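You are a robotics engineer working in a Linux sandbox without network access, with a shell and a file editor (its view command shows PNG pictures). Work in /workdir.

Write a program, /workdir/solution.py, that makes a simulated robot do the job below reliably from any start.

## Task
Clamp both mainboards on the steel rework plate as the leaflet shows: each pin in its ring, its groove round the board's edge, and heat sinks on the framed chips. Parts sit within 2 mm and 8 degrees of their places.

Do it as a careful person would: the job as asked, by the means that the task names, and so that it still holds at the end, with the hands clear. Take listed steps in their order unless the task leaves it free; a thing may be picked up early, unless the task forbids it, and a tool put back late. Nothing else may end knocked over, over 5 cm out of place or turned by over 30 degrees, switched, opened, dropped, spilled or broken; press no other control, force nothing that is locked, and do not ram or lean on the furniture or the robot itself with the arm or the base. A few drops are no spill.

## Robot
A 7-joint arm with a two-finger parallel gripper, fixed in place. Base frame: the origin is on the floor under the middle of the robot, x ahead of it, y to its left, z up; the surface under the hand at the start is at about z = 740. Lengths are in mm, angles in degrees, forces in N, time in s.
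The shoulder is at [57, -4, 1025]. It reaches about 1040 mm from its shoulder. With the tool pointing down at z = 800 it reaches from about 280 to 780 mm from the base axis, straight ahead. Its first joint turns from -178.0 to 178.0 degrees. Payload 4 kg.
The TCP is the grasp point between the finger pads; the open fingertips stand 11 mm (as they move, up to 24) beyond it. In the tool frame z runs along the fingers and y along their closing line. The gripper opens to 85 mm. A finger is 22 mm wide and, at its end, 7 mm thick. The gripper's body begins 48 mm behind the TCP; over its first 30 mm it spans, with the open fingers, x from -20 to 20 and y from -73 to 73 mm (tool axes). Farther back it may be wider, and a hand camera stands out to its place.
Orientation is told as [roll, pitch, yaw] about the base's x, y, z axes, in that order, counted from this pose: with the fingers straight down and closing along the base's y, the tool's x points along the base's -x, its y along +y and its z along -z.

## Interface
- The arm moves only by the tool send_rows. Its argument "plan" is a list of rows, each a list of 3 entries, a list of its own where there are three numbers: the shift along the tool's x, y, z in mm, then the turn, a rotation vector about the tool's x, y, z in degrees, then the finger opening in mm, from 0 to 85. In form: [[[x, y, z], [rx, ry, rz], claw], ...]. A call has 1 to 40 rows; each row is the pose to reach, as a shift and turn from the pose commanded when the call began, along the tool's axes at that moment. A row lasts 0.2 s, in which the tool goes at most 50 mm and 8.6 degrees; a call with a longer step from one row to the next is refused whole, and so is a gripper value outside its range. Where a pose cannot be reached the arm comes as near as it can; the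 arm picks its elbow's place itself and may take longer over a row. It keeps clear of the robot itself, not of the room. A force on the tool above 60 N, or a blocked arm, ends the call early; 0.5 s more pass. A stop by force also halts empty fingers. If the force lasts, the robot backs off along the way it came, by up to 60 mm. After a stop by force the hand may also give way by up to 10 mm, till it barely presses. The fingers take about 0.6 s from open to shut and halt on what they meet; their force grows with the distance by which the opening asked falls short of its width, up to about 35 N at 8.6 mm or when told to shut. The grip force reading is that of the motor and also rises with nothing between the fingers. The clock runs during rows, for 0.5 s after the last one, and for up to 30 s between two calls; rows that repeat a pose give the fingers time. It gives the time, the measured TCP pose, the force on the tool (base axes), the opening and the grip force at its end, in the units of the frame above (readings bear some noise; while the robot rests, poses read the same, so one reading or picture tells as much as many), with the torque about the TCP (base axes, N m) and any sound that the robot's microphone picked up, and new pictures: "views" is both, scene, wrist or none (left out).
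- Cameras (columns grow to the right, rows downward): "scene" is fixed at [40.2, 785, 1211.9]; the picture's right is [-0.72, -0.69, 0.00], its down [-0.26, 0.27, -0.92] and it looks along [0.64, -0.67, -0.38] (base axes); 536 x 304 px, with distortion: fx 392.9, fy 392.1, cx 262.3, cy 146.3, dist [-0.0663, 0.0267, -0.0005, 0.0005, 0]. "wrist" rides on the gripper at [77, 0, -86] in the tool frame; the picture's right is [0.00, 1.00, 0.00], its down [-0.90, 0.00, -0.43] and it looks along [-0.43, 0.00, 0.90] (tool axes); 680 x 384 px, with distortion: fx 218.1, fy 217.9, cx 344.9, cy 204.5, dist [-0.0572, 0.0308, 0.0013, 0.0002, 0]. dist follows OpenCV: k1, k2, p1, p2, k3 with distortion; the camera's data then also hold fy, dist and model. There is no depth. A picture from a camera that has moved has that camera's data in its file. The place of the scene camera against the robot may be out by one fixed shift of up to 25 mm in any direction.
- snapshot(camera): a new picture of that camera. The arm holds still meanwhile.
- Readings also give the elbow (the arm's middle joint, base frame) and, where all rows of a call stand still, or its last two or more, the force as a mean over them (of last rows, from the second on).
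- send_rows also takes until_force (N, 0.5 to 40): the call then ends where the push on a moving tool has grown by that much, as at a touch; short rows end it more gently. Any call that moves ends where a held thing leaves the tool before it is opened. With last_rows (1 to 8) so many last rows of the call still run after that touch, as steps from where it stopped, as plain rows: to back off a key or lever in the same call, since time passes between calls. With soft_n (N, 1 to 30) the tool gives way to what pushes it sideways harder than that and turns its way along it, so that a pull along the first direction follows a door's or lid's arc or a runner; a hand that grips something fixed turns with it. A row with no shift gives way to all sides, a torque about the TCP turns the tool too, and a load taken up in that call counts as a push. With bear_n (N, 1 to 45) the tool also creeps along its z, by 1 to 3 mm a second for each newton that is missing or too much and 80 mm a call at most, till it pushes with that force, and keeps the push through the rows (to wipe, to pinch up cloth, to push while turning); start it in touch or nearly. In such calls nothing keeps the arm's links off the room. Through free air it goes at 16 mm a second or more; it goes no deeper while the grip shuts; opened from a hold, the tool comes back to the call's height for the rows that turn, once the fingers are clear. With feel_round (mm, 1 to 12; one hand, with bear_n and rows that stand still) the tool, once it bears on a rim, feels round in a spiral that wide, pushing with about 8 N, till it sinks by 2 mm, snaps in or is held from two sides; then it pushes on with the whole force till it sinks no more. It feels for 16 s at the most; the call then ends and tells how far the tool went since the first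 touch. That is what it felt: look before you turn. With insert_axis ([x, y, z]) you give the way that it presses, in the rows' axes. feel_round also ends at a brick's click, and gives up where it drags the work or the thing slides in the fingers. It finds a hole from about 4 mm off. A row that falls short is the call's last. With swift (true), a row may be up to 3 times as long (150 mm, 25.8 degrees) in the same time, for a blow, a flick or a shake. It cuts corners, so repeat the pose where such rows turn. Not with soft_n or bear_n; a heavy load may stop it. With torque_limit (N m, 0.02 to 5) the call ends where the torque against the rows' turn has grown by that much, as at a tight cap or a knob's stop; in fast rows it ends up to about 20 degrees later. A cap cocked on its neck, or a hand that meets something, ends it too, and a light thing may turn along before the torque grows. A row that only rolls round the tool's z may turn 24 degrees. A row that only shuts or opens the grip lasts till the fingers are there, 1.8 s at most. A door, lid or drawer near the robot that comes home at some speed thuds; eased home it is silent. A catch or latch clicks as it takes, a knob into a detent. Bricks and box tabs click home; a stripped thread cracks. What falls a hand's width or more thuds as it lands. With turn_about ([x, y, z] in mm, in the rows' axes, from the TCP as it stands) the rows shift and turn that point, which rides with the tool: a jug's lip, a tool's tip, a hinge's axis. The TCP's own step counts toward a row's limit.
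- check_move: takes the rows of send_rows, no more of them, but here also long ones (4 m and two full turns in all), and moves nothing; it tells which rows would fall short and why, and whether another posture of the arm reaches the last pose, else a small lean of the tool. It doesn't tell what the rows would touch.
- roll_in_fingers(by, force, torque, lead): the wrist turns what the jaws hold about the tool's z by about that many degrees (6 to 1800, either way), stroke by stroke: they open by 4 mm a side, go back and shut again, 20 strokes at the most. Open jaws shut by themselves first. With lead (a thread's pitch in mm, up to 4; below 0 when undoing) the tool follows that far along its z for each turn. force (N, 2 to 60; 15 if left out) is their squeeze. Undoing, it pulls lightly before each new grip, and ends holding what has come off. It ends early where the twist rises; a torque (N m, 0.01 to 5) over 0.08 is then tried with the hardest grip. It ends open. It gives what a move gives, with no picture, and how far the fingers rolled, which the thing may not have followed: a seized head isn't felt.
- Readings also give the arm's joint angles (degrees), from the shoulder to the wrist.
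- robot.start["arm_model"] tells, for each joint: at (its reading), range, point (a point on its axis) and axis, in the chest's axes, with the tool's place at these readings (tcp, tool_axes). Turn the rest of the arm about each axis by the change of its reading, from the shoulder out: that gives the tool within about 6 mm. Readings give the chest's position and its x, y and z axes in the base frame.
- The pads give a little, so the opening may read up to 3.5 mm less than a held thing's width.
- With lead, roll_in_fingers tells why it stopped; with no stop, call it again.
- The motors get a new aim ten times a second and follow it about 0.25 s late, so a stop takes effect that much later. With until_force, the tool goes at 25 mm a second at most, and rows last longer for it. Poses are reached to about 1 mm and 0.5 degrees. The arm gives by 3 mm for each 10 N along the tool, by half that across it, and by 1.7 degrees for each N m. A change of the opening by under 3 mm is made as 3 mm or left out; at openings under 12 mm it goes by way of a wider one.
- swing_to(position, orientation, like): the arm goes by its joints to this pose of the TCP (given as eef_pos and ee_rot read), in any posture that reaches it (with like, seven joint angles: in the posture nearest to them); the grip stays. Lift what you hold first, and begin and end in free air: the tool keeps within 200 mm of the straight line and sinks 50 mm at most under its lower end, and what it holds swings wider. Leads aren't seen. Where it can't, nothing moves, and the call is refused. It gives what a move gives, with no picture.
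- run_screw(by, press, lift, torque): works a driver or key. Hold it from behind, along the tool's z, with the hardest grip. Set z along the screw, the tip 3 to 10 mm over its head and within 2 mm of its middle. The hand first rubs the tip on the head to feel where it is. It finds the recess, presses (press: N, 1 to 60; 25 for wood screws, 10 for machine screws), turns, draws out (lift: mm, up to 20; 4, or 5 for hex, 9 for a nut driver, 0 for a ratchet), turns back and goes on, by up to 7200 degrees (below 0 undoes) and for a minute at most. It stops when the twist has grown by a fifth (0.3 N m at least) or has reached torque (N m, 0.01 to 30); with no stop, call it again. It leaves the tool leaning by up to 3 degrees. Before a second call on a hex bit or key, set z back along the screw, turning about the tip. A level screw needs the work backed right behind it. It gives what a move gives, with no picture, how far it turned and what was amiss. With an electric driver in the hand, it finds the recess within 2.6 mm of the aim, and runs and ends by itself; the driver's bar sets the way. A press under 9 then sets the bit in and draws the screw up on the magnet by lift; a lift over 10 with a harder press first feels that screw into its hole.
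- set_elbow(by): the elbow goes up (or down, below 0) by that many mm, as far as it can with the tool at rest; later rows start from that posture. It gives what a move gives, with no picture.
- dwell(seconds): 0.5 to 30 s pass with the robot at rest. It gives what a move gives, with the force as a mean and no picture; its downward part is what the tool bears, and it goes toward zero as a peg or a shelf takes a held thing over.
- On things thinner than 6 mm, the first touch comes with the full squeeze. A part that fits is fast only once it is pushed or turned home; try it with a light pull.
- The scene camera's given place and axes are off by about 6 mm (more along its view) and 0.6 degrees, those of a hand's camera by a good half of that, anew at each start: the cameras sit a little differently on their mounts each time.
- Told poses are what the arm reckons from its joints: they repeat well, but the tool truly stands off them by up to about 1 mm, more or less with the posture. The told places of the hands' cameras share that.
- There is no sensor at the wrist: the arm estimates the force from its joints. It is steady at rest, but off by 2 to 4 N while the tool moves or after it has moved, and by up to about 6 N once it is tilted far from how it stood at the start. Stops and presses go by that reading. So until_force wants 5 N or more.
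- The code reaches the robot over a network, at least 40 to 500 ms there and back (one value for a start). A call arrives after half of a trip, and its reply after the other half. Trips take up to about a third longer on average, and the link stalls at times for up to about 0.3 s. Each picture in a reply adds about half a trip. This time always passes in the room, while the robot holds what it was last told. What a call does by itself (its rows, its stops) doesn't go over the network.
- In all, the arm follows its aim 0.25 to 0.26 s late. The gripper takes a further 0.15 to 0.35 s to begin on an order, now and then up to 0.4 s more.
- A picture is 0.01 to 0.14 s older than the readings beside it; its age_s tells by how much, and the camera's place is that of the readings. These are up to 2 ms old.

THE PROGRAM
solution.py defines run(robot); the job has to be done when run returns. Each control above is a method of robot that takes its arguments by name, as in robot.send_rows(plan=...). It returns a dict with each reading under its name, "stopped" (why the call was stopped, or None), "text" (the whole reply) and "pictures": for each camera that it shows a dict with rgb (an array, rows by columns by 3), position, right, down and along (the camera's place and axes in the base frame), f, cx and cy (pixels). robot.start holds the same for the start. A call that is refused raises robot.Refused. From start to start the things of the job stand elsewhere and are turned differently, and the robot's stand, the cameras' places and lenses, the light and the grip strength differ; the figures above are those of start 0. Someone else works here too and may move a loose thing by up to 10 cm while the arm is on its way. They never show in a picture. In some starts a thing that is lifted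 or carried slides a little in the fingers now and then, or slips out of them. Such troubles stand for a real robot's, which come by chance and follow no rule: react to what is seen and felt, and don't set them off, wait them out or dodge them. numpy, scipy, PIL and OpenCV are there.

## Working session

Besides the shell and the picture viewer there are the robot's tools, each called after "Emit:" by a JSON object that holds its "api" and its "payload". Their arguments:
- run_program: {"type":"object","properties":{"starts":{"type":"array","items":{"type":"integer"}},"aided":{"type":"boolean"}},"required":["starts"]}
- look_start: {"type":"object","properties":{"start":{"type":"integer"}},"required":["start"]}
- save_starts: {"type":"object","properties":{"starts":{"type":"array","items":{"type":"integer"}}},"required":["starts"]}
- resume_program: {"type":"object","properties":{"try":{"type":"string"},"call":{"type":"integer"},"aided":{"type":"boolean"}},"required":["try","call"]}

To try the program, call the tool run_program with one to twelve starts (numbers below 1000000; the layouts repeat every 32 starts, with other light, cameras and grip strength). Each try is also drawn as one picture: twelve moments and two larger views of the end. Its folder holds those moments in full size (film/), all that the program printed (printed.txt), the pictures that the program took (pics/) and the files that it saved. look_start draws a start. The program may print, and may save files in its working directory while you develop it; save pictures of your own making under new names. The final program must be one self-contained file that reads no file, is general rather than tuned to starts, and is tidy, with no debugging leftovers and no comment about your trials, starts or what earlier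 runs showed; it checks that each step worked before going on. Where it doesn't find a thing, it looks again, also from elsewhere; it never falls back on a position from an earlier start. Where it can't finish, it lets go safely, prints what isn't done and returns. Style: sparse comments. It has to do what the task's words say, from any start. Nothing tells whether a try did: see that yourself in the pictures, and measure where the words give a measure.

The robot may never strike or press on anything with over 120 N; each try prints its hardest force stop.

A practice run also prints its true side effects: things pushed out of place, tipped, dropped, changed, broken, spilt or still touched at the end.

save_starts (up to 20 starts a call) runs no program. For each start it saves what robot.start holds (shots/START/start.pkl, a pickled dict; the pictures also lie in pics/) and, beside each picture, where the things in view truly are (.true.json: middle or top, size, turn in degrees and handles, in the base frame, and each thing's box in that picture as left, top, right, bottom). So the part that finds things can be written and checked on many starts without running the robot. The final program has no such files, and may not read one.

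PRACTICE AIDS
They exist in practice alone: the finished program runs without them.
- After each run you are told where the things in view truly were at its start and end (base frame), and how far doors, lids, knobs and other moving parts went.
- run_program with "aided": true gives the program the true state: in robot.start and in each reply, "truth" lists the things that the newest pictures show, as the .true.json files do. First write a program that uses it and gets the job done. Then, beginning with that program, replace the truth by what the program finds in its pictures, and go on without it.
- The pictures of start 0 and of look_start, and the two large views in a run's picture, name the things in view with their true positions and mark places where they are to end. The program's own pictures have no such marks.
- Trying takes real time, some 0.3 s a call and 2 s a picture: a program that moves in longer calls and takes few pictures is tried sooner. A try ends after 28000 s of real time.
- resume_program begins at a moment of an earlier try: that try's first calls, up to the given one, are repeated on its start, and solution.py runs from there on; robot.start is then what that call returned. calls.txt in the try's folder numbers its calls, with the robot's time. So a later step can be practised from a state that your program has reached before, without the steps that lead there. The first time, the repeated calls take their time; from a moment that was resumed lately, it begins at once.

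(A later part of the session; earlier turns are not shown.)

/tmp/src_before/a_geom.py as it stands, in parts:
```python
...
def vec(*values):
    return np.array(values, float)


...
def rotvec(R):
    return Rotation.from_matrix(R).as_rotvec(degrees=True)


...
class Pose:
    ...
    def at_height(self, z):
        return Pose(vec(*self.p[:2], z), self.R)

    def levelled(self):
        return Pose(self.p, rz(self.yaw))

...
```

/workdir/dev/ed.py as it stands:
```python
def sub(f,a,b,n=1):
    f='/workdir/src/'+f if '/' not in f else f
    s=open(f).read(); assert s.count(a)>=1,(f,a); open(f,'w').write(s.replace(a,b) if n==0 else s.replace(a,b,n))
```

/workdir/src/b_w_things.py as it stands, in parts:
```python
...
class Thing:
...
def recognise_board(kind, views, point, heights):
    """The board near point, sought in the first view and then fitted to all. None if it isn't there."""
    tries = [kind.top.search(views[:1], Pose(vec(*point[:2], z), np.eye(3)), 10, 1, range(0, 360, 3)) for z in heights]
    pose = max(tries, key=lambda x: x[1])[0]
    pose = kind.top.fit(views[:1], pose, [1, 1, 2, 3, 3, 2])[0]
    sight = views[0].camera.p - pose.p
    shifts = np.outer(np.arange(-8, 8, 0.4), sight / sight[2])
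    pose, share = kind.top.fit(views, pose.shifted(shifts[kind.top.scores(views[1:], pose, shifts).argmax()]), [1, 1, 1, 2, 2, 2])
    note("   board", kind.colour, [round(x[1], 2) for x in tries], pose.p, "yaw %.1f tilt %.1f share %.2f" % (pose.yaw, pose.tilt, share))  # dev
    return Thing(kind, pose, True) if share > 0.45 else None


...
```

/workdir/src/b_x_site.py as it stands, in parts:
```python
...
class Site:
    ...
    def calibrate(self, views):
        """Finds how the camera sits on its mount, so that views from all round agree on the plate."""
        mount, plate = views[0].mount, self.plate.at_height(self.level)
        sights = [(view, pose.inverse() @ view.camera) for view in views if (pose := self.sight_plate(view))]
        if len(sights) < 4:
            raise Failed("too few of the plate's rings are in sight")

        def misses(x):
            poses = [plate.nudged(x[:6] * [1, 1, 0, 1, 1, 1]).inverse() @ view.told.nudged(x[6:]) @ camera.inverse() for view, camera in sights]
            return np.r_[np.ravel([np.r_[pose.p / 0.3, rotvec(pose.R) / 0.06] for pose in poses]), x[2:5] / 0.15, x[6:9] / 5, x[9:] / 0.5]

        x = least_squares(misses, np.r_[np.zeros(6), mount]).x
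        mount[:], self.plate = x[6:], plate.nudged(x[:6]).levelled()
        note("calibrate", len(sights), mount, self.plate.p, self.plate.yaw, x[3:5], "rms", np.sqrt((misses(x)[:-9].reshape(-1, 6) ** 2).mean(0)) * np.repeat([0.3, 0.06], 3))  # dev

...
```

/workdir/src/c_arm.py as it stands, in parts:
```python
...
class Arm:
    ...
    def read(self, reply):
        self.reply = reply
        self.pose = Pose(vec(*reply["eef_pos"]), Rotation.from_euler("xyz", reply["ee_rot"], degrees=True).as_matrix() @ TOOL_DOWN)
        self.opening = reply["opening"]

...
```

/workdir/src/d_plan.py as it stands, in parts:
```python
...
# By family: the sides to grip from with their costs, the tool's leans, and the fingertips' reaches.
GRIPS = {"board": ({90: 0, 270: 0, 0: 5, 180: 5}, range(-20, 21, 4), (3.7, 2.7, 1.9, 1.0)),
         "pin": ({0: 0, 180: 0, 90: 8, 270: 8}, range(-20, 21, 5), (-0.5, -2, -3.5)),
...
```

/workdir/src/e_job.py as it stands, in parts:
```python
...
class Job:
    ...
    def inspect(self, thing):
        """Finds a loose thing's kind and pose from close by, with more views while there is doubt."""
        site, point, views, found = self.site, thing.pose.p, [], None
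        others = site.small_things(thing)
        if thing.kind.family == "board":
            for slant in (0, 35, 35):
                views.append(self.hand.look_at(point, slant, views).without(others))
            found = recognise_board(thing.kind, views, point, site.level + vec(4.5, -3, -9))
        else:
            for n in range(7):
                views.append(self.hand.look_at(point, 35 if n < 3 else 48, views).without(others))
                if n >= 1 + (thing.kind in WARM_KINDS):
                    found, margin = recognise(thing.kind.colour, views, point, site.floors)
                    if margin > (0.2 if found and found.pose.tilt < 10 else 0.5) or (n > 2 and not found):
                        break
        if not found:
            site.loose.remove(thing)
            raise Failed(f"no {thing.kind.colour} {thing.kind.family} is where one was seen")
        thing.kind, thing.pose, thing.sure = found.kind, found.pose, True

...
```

```bash
cd /workdir; python3 - <<'E'
exec(open('dev/ed.py').read())
sub('d_plan.py','(3.7, 2.7, 1.9, 1.0))','(4.6, 3.7, 2.7, 1.9, 1.0))')
sub('b_w_things.py','''    return Thing(kind, pose, True) if share > 0.45 else None''','''    height = min(heights, key=lambda z: abs(z - pose.p[2]))
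    if pose.tilt < 2 and abs(height - pose.p[2]) < 1.5:
        pose = pose.levelled().at_height(height)
    return Thing(kind, pose, True) if share > 0.45 else None''')
sub('e_job.py','site.level + vec(4.5, -3, -9))','site.level + vec(3.7, 5.7, -4.3, -10.3))')
sub('b_x_site.py','np.r_[pose.p / 0.3, rotvec(pose.R) / 0.06]','np.r_[pose.p / 0.2, rotvec(pose.R) / 0.06]')
sub('b_x_site.py','np.repeat([0.3, 0.06], 3)','np.repeat([0.2, 0.06], 3)')
E
python3 dev/build.py
```

```text
1591 lines
```

Emit:
{"api": "run_program", "payload": {"starts": [16], "aided": true}}

```text
start 16: the program ran to its end; ended at 949 s after 395 calls; force stops 0; side effects: none; picture: runs/013_start16/film.png
truly, at the start (base frame, mm): customer mainboard middle [665.0, 235.0, 756.0], turned -90.0 degrees; donor mainboard middle [665.0, 330.0, 756.0], turned -90.0 degrees; steel rework plate middle [575.0, 65.0, 753.0], turned -90.0 degrees; red clamp pin middle [675.0, -37.0, 754.0], turned -17.0 degrees; red clamp pin middle [673.0, -82.0, 754.0], turned 108.0 degrees; blue clamp pin middle [471.0, 168.0, 754.0], turned -102.0 degrees; blue clamp pin middle [673.0, -259.0, 754.0], turned 50.0 degrees; yellow clamp pin middle [638.0, -164.0, 754.0], turned 29.0 degrees; red clamp pin middle [516.0, -252.0, 754.0], turned 113.0 degrees; red clamp pin middle [709.0, -14.0, 754.0], turned 14.0 degrees; blue clamp pin middle [739.0, 35.0, 754.0], turned 60.0 degrees; blue clamp pin middle [429.0, -195.0, 748.0], turned 171.0 degrees; large heat sink middle [560.0, 267.0, 751.0], turned 68.0 degrees; small heat sink middle [457.0, 372.0, 751.0], turned -42.0 degrees; large heat sink middle [545.0, 324.0, 751.0], turned 4.0 degrees; small heat sink middle [350.0, 131.0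, 745.0], turned -168.0 degrees
truly, at the end (base frame, mm): customer mainboard middle [576.0, 110.0, 758.0], turned -91.0 degrees; donor mainboard middle [574.0, -2.0, 758.0], turned -91.0 degrees; steel rework plate middle [575.0, 55.0, 753.0], turned -91.0 degrees; red clamp pin middle [537.0, 106.0, 760.0], turned -13.0 degrees; red clamp pin middle [614.0, -7.0, 760.0], turned 105.0 degrees; blue clamp pin middle [560.0, 83.0, 760.0], turned -120.0 degrees; blue clamp pin middle [581.0, -29.0, 760.0], turned 135.0 degrees; yellow clamp pin middle [591.0, 82.0, 760.0], turned 46.0 degrees; red clamp pin middle [535.0, 4.0, 760.0], turned 137.0 degrees; red clamp pin middle [615.0, 115.0, 760.0], turned 65.0 degrees; blue clamp pin middle [578.0, 138.0, 760.0], turned 64.0 degrees; blue clamp pin middle [575.0, 27.0, 760.0], turned -154.0 degrees; large heat sink middle [591.0, 116.0, 763.0], turned 89.0 degrees; small heat sink middle [595.0, -10.0, 763.0], turned -91.0 degrees; large heat sink middle [558.0, -6.0, 763.0], turned -91.0 degrees; small heat sink middle [556.0, 102.0, 763.0], turned 89.0 degrees
```

```bash
cd /workdir; cat > dev/show.sh <<'E'
#!/bin/bash
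# usage: show.sh run [regex to drop]
grep -v "blob\|boards g\|leaflet\|^ *$" /workdir/runs/$1/printed.txt | grep -v "${2:-zzzz}" | sed 's/ of the customer board/ C/; s/ of the donor board/ D/; s/  */ /g; s/np.float64//g' | cut -c1-150
E
chmod +x dev/show.sh; dev/show.sh 013_start16 "audit\|plate moved" | sed -n 1,135p
```

```text
[5 19] plate [(array([580.5 , 69.75, 752. ]), (94.0), (0.13)), (array([578.5 , 68.75, 752. ]), (-90.0), (0.37))]
[10 37] calibrate 5 [ 1.88 0.9 -4.54 -0.15 -0.26 0.07] [575.26 65.6 752. ] -89.94909481050541 [-0.09 -0.02] rms [0.13 0.1 0.11 0.05 0.06 0.03]
[14 50] feel -0.22 -0.22 [-1.1, 0.2, 6.1]
[14 50] level 751.7671898220098
[15 52] calibrate 5 [ 1.89 0.8 -4.33 -0.15 -0.27 0.07] [575.26 65.6 751.77] -89.9493249665096 [-0.09 -0.02] rms [0.13 0.1 0.11 0.05 0.06 0.02]
[15 52] == customer board grey 46.0 [664.59 236.34 754.77] False
[18 61] board grey [(0.74), (0.53), (0.31), (0.3)] [665.1 235.57 755.25] yaw -90.0 tilt 0.3 share 0.78
[18 61] == customer board grey 46.0 [665.1 235.57 755.47] True
[18 61] plan [ 0. 0. 16.99] yaw 0 12 8
[21 74] gripped 46.0 17.8 [-0.2 -0.23 -0.34]
[23 78] gauge in hand [-0.18 -0.24 -0.52] error [-0.47 -0.77 26.51] [-0.21 1.94 0.2 ] share 0.88
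[24 80] gauge in hand [-0.09 -0.14 -0.43] error [-0.26 0.19 7.24] [0.04 0.22 0.13] share 0.95
[26 85] feel 2.64 0.74 [-0.2, 0.7, 1.7]
[28 88] feel 0.64 0.54 [-1.4, 0.2, 5.7]
[28 88] gauge in hand [ 0.2 -0.06 0.52] error [-0.26 0.15 0.13] [0.03 0.65 0.11] share 0.93
[32 96] == donor board green 46.0 [665.52 330.29 754.77] False
[35 103] board green [(0.82), (0.6), (0.38), (0.25)] [665.26 330.41 755.55] yaw -90.0 tilt 0.2 share 0.81
[35 103] == donor board green 46.0 [665.26 330.41 755.47] True
[35 103] plan [ 0. 0. 16.99] yaw 0 12 8
[38 117] gripped 46.0 18.3 [-0.06 -0.19 0.06]
[40 121] gauge in hand [ 0.35 -0.45 -0.48] error [-0.03 0.07 27.04] [-0.09 1.26 0. ] share 0.83
[41 124] gauge in hand [-0.4 -0.02 -0.19] error [-0.53 0.03 6.77] [ 0.21 0.59 -0.1 ] share 0.93
[43 129] feel 0.77 0.67 [-2.6, -0.4, 4.6]
[43 129] gauge in hand [0.05 0.06 0.19] error [0.12 0.14 0.55] [ 0.28 0.04 -0.04] share 0.84
[47 137] == yellow pin C yellow 15.0 [ 637.58 -163.58 753.77] False
[50 144] recognise yellow 15.0 [ 638.38 -163.44 753.77] up [ 0. -0. 1.] miss 0.24/0.32 margin 1.80 views 3
[50 144] == yellow pin C yellow 15.0 [ 638.38 -163.44 753.77] True
[50 144] plan [ 0. 0. 24.85] yaw -107 12 8
[51 148] in sight 0.41
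[53 152] gripped 14.8 18.0 [-0.14 0.02 0.31]
[55 157] gauge in hand [-0.39 -0.05 0. ] error [ 7.7 0.32 27.7 ] [-0.3 0.1 -0. ] share 0.88
[58 164] feel 0.20 0.10 [-0.4, 0.5, 4.8]
[58 164] gauge in hand [ 0.94 -0.22 0.01] error [ 8.75 -0.44 0. ] [-0.3 0.1 0.05] share 1.00
[60 168] gauge in hand [-0.44 -0.03 -0.11] error [-0.45 0. -0. ] [-0.3 0.1 0.05] share 1.00
[64 176] == blue pin C blue 15.0 [470.89 169.02 753.77] False
[66 180] recognise blue 15.0 [471.07 168.96 753.77] up [ 0. -0. 1.] miss 0.11/0.12 margin 1.20 views 2
[66 180] == blue pin C blue 15.0 [471.07 168.96 753.77] True
[66 180] plan [ 0. 0. 24.85] yaw -87 12 5
[67 183] in sight 0.18
[69 188] gripped 14.8 18.2 [-0.23 -0.15 -0.19]
[71 192] gauge in hand [ 0.04 -0.23 0. ] error [ 8.36 -0.31 28.2 ] [ 0.3 -0. -0.22] share 1.00
[74 198] feel 0.60 0.60 [0.7, 1.1, 5.6]
[74 198] gauge in hand [ 0.67 -0.02 0.36] error [ 8.14 0.91 -0. ] [ 0.4 0.1 -0.36] share 1.00
[76 202] gauge in hand [-0.69 0.25 0.35] error [ 0.35 -0.25 0. ] [ 0.3 -0. -0.34] share 1.00
[80 210] == blue pin C blue 15.0 [740.07 36.82 753.77] False
[82 217] recognise blue 15.0 [739.34 35.93 753.77] up [-0. 0. 1.] miss 0.16/0.16 margin 1.20 views 2
[82 217] == blue pin C blue 15.0 [739.34 35.93 753.77] True
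[82 217] plan [ 0. 0. 24.85] yaw -93 12 8
[83 221] in sight 0.25
[85 226] gripped 14.8 17.5 [ 0.11 -0.36 -0.09]
[87 230] gauge in hand [-0. -0.18 0. ] error [ 8.3 -0.25 28.22] [ 0.1 -0.1 0.12] share 1.00
[90 236] feel 0.02 0.02 [-0.6, 0.0, 5.4]
[90 236] gauge in hand [ 0.2 -0.16 -0.02] error [ 7.96 -0.74 -0. ] [ 0. -0.1 0.08] share 1.00
[92 240] gauge in hand [-0.41 0.25 0.34] error [ 0.63 0.07 -0. ] [ 0.1 -0.1 0.11] share 1.00
[96 248] == red pin C red 15.0 [709.17 -11.79 753.77] False
[98 254] recognise red 15.0 [709.12 -13.22 753.77] up [0. 0. 1.] miss 0.19/0.22 margin 1.20 views 2
[98 254] == red pin C red 15.0 [709.12 -13.22 753.77] True
[98 254] plan [ 0. 0. 24.85] yaw -51 12 8
[99 256] in sight 0.20
[101 261] gripped 14.8 17.3 [ 0.29 -0.39 0.11]
[103 266] gauge in hand [ 0.76 -0.79 0.01] error [ 8.55 1.3 27.99] [ 0.4 -0. -0.09] share 1.00
[106 272] feel 0.08 -0.02 [0.8, 1.1, 4.0]
[106 272] gauge in hand [-0.1 0.2 -0.53] error [ 8.75 0.01 -0. ] [ 0. -0.3 0.13] share 1.00
[108 276] gauge in hand [0.27 0.05 0.28] error [1.18 0.28 0. ] [-0.1 -0.2 0.05] share 1.00
[109 279] gauge in hand [-0.18 -0.03 0.17] error [ 1.57 0.26 -0. ] [-0.1 -0.2 -0.08] share 1.00
[110 281] gauge in hand [ 0.5 0.04 -0.41] error [ 0.87 -0.66 0. ] [-0.1 -0.2 -0.06] share 1.00
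[114 289] == red pin C red 15.0 [674.92 -35.29 753.77] False
[116 294] recognise red 15.0 [674.95 -34.96 757.35] up [ 0.02 -0.53 0.85] miss 0.35/1.09 margin 1.35 views 2
[116 294] == red pin C red 15.0 [674.95 -34.96 757.35] True
[116 294] plan [ 0. 0. 24.85] yaw -11 8 8
Looking again: the arm has no clear way.
[120 306] == red pin C red 15.0 [675.1 -35.34 753.77] False
[122 311] recognise red 15.0 [675.25 -34.93 756.69] up [ 0. -0.51 0.86] miss 0.36/1.02 margin 1.07 views 2
[122 311] == red pin C red 15.0 [675.25 -34.93 756.69] True
[122 311] plan [ 0. 0. 24.85] yaw -13 5 8
Looking again: the arm has no clear way.
[126 322] == red pin C red 15.0 [675.3 -35.16 753.77] False
[128 328] recognise red 15.0 [675.27 -36.26 753.77] up [-0. -0. 1.] miss 0.33/0.33 margin 1.20 views 2
[128 328] == red pin C red 15.0 [675.27 -36.26 753.77] True
[128 328] plan [ 0. 0. 24.85] yaw -5 12 8
[129 331] in sight 0.53
[131 336] gripped 14.8 17.6 [-0.49 -0.22 0.01]
[133 340] gauge in hand [-0.29 -0.28 0. ] error [ 8.35 -0.68 27.56] [-0.3 -0.2 -0.16] share 1.00
[136 347] feel -0.34 -0.44 [-0.9, -0.1, 5.1]
[136 347] gauge in hand [ 0.54 -0.32 0.07] error [ 6.41 -0.32 0. ] [ 0.1 0.1 -0.19] share 1.00
[138 351] gauge in hand [-0.12 0.29 0.05] error [ 0.34 0.43 -0. ] [ 0.2 0.1 -0.22] share 1.00
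[142 358] == blue pin D blue 15.0 [ 430.63 -193.12 747.77] False
[144 363] recognise blue 15.0 [ 429.04 -194.28 747.77] up [0. 0. 1.] miss 0.19/0.20 margin 1.20 views 2
[144 363] == blue pin D blue 15.0 [ 429.04 -194.28 747.77] True
[144 363] plan [ 0. 0. 24.85] yaw -103 12 8
[145 367] in sight 0.42
[147 372] gripped 14.8 17.5 [-0.05 0.15 -0.09]
[149 376] gauge in hand [-0.25 -0.11 0. ] error [ 7.14 -0.19 27.36] [ 0.1 0.1 -0.07] share 1.00
[152 382] feel -0.24 -0.24 [-1.4, -0.2, 4.0]
Looking again: the plate is not where it was.
[157 394] feel 0.19 0.19 [-0.6, 1.4, 5.7]
[163 410] == blue pin D blue 15.0 [ 432.25 -191.85 747.77] False
[165 416] recognise blue 15.0 [ 429.73 -194.42 747.77] up [-0. 0. 1.] miss 0.13/0.14 margin 1.20 views 2
[165 416] == blue pin D blue 15.0 [ 429.73 -194.42 747.77] True
[165 416] plan [ 0. 0. 24.85] yaw -109 12 8
Looking again: no blue pin is where one was seen.
[174 443] == blue pin D blue 15.0 [ 673.55 -259.12 753.77] False
[176 449] recognise blue 15.0 [ 673.04 -258.32 753.77] up [0. 0. 1.] miss 0.11/0.11 margin 1.20 views 2
[176 449] == blue pin D blue 15.0 [ 673.04 -258.32 753.77] True
[176 449] plan [ 0. 0. 24.85] yaw 13 12 8
[177 452] in sight 0.34
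[179 456] gripped 14.8 17.0 [ 0.6 -0.09 -0.09]
[181 462] gauge in hand [ 1.47 0.44 -0.01] error [ 5.28 0.77 27.41] [-0.1 -0.2 -0.11] share 1.00
[184 468] feel 1.82 1.72 [-1.8, 0.2, 5.2]
[184 468] gauge in hand [-0.81 -0.03 1.58] error [8.86 0.52 0. ] [-0.1 -0.2 -0.13] share 1.00
[186 472] gauge in hand [0.26 0.17 0.18] error [ 0.83 0.43 -0. ] [-0.1 -0.2 -0.08] share 1.00
[190 479] == blue pin D blue 15.0 [ 340.46 -227.61 747.77] False
[192 484] recognise blue 15.0 [ 337.7 -230.38 747.77] up [ 0. -0. 1.] miss 0.12/0.13 margin 1.20 views 2
[192 484] == blue pin D blue 15.0 [ 337.7 -230.38 747.77] True
[192 484] plan [ 0. 0. 24.85] yaw 54 12 8
[193 486] in sight 0.12
[195 491] gripped 14.8 17.5 [0.25 0.2 0.11]
[197 496] gauge in hand [-0.15 0.52 0. ] error [ 7.96 0.58 27.6 ] [-0. -0. 0.18] share 1.00
[200 502] feel 0.10 0.00 [-1.6, 0.1, 4.7]
[200 502] gauge in hand [-0.14 0.11 -0.13] error [ 8.32 -0.3 0. ] [-0. 0.1 0.29] share 1.00
[202 506] gauge in hand [0.17 0.05 0.54] error [ 0.53 0.23 -0. ] [-0. -0. 0.3] share 1.00
[206 514] == red pin D red 15.0 [673.57 -80.6 753.77] False
[208 519] recognise red 15.0 [673.42 -81.47 753.77] up [-0. 0. 1.] miss 0.32/0.43 margin 1.20 views 2
[208 519] == red pin D red 15.0 [673.42 -81.47 753.77] True
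[208 519] plan [ 0. 0. 24.85] yaw 6 12 8
[209 522] in sight 0.63
[211 527] gripped 14.8 17.6 [ 0.45 0.28 -0.19]
[213 531] gauge in hand [-0.41 -0.51 0. ] error [ 7.49 0.39 27.64] [ 0.2 -0. -0.16] share 1.00
[216 538] feel -0.86 -0.86 [-2.3, -0.3, 4.0]
[216 538] gauge in hand [ 0.82 0.19 -1.24] error [10.17 0.91 0. ] [ 0.2 -0.1 0.04] share 1.00
[218 542] gauge in hand [ 0.18 -0.05 0.21] error [1.3 0.14 0. ] [0.2 0. 0.04] share 1.00
[219 544] gauge in hand [-0.2 0.02 0.1 ] error [ 1.2 0.18 -0. ] [0.2 0. 0.05] share 1.00
[220 547] gauge in hand [-0.07 -0. 0.13] error [0.41 0.33 0. ] [ 0.2 -0. -0.16] share 1.00
[226 560] AMISS blue pin D
[226 560] == blue pin D blue 15.0 [581.45 -18.49 759.8 ] True
```

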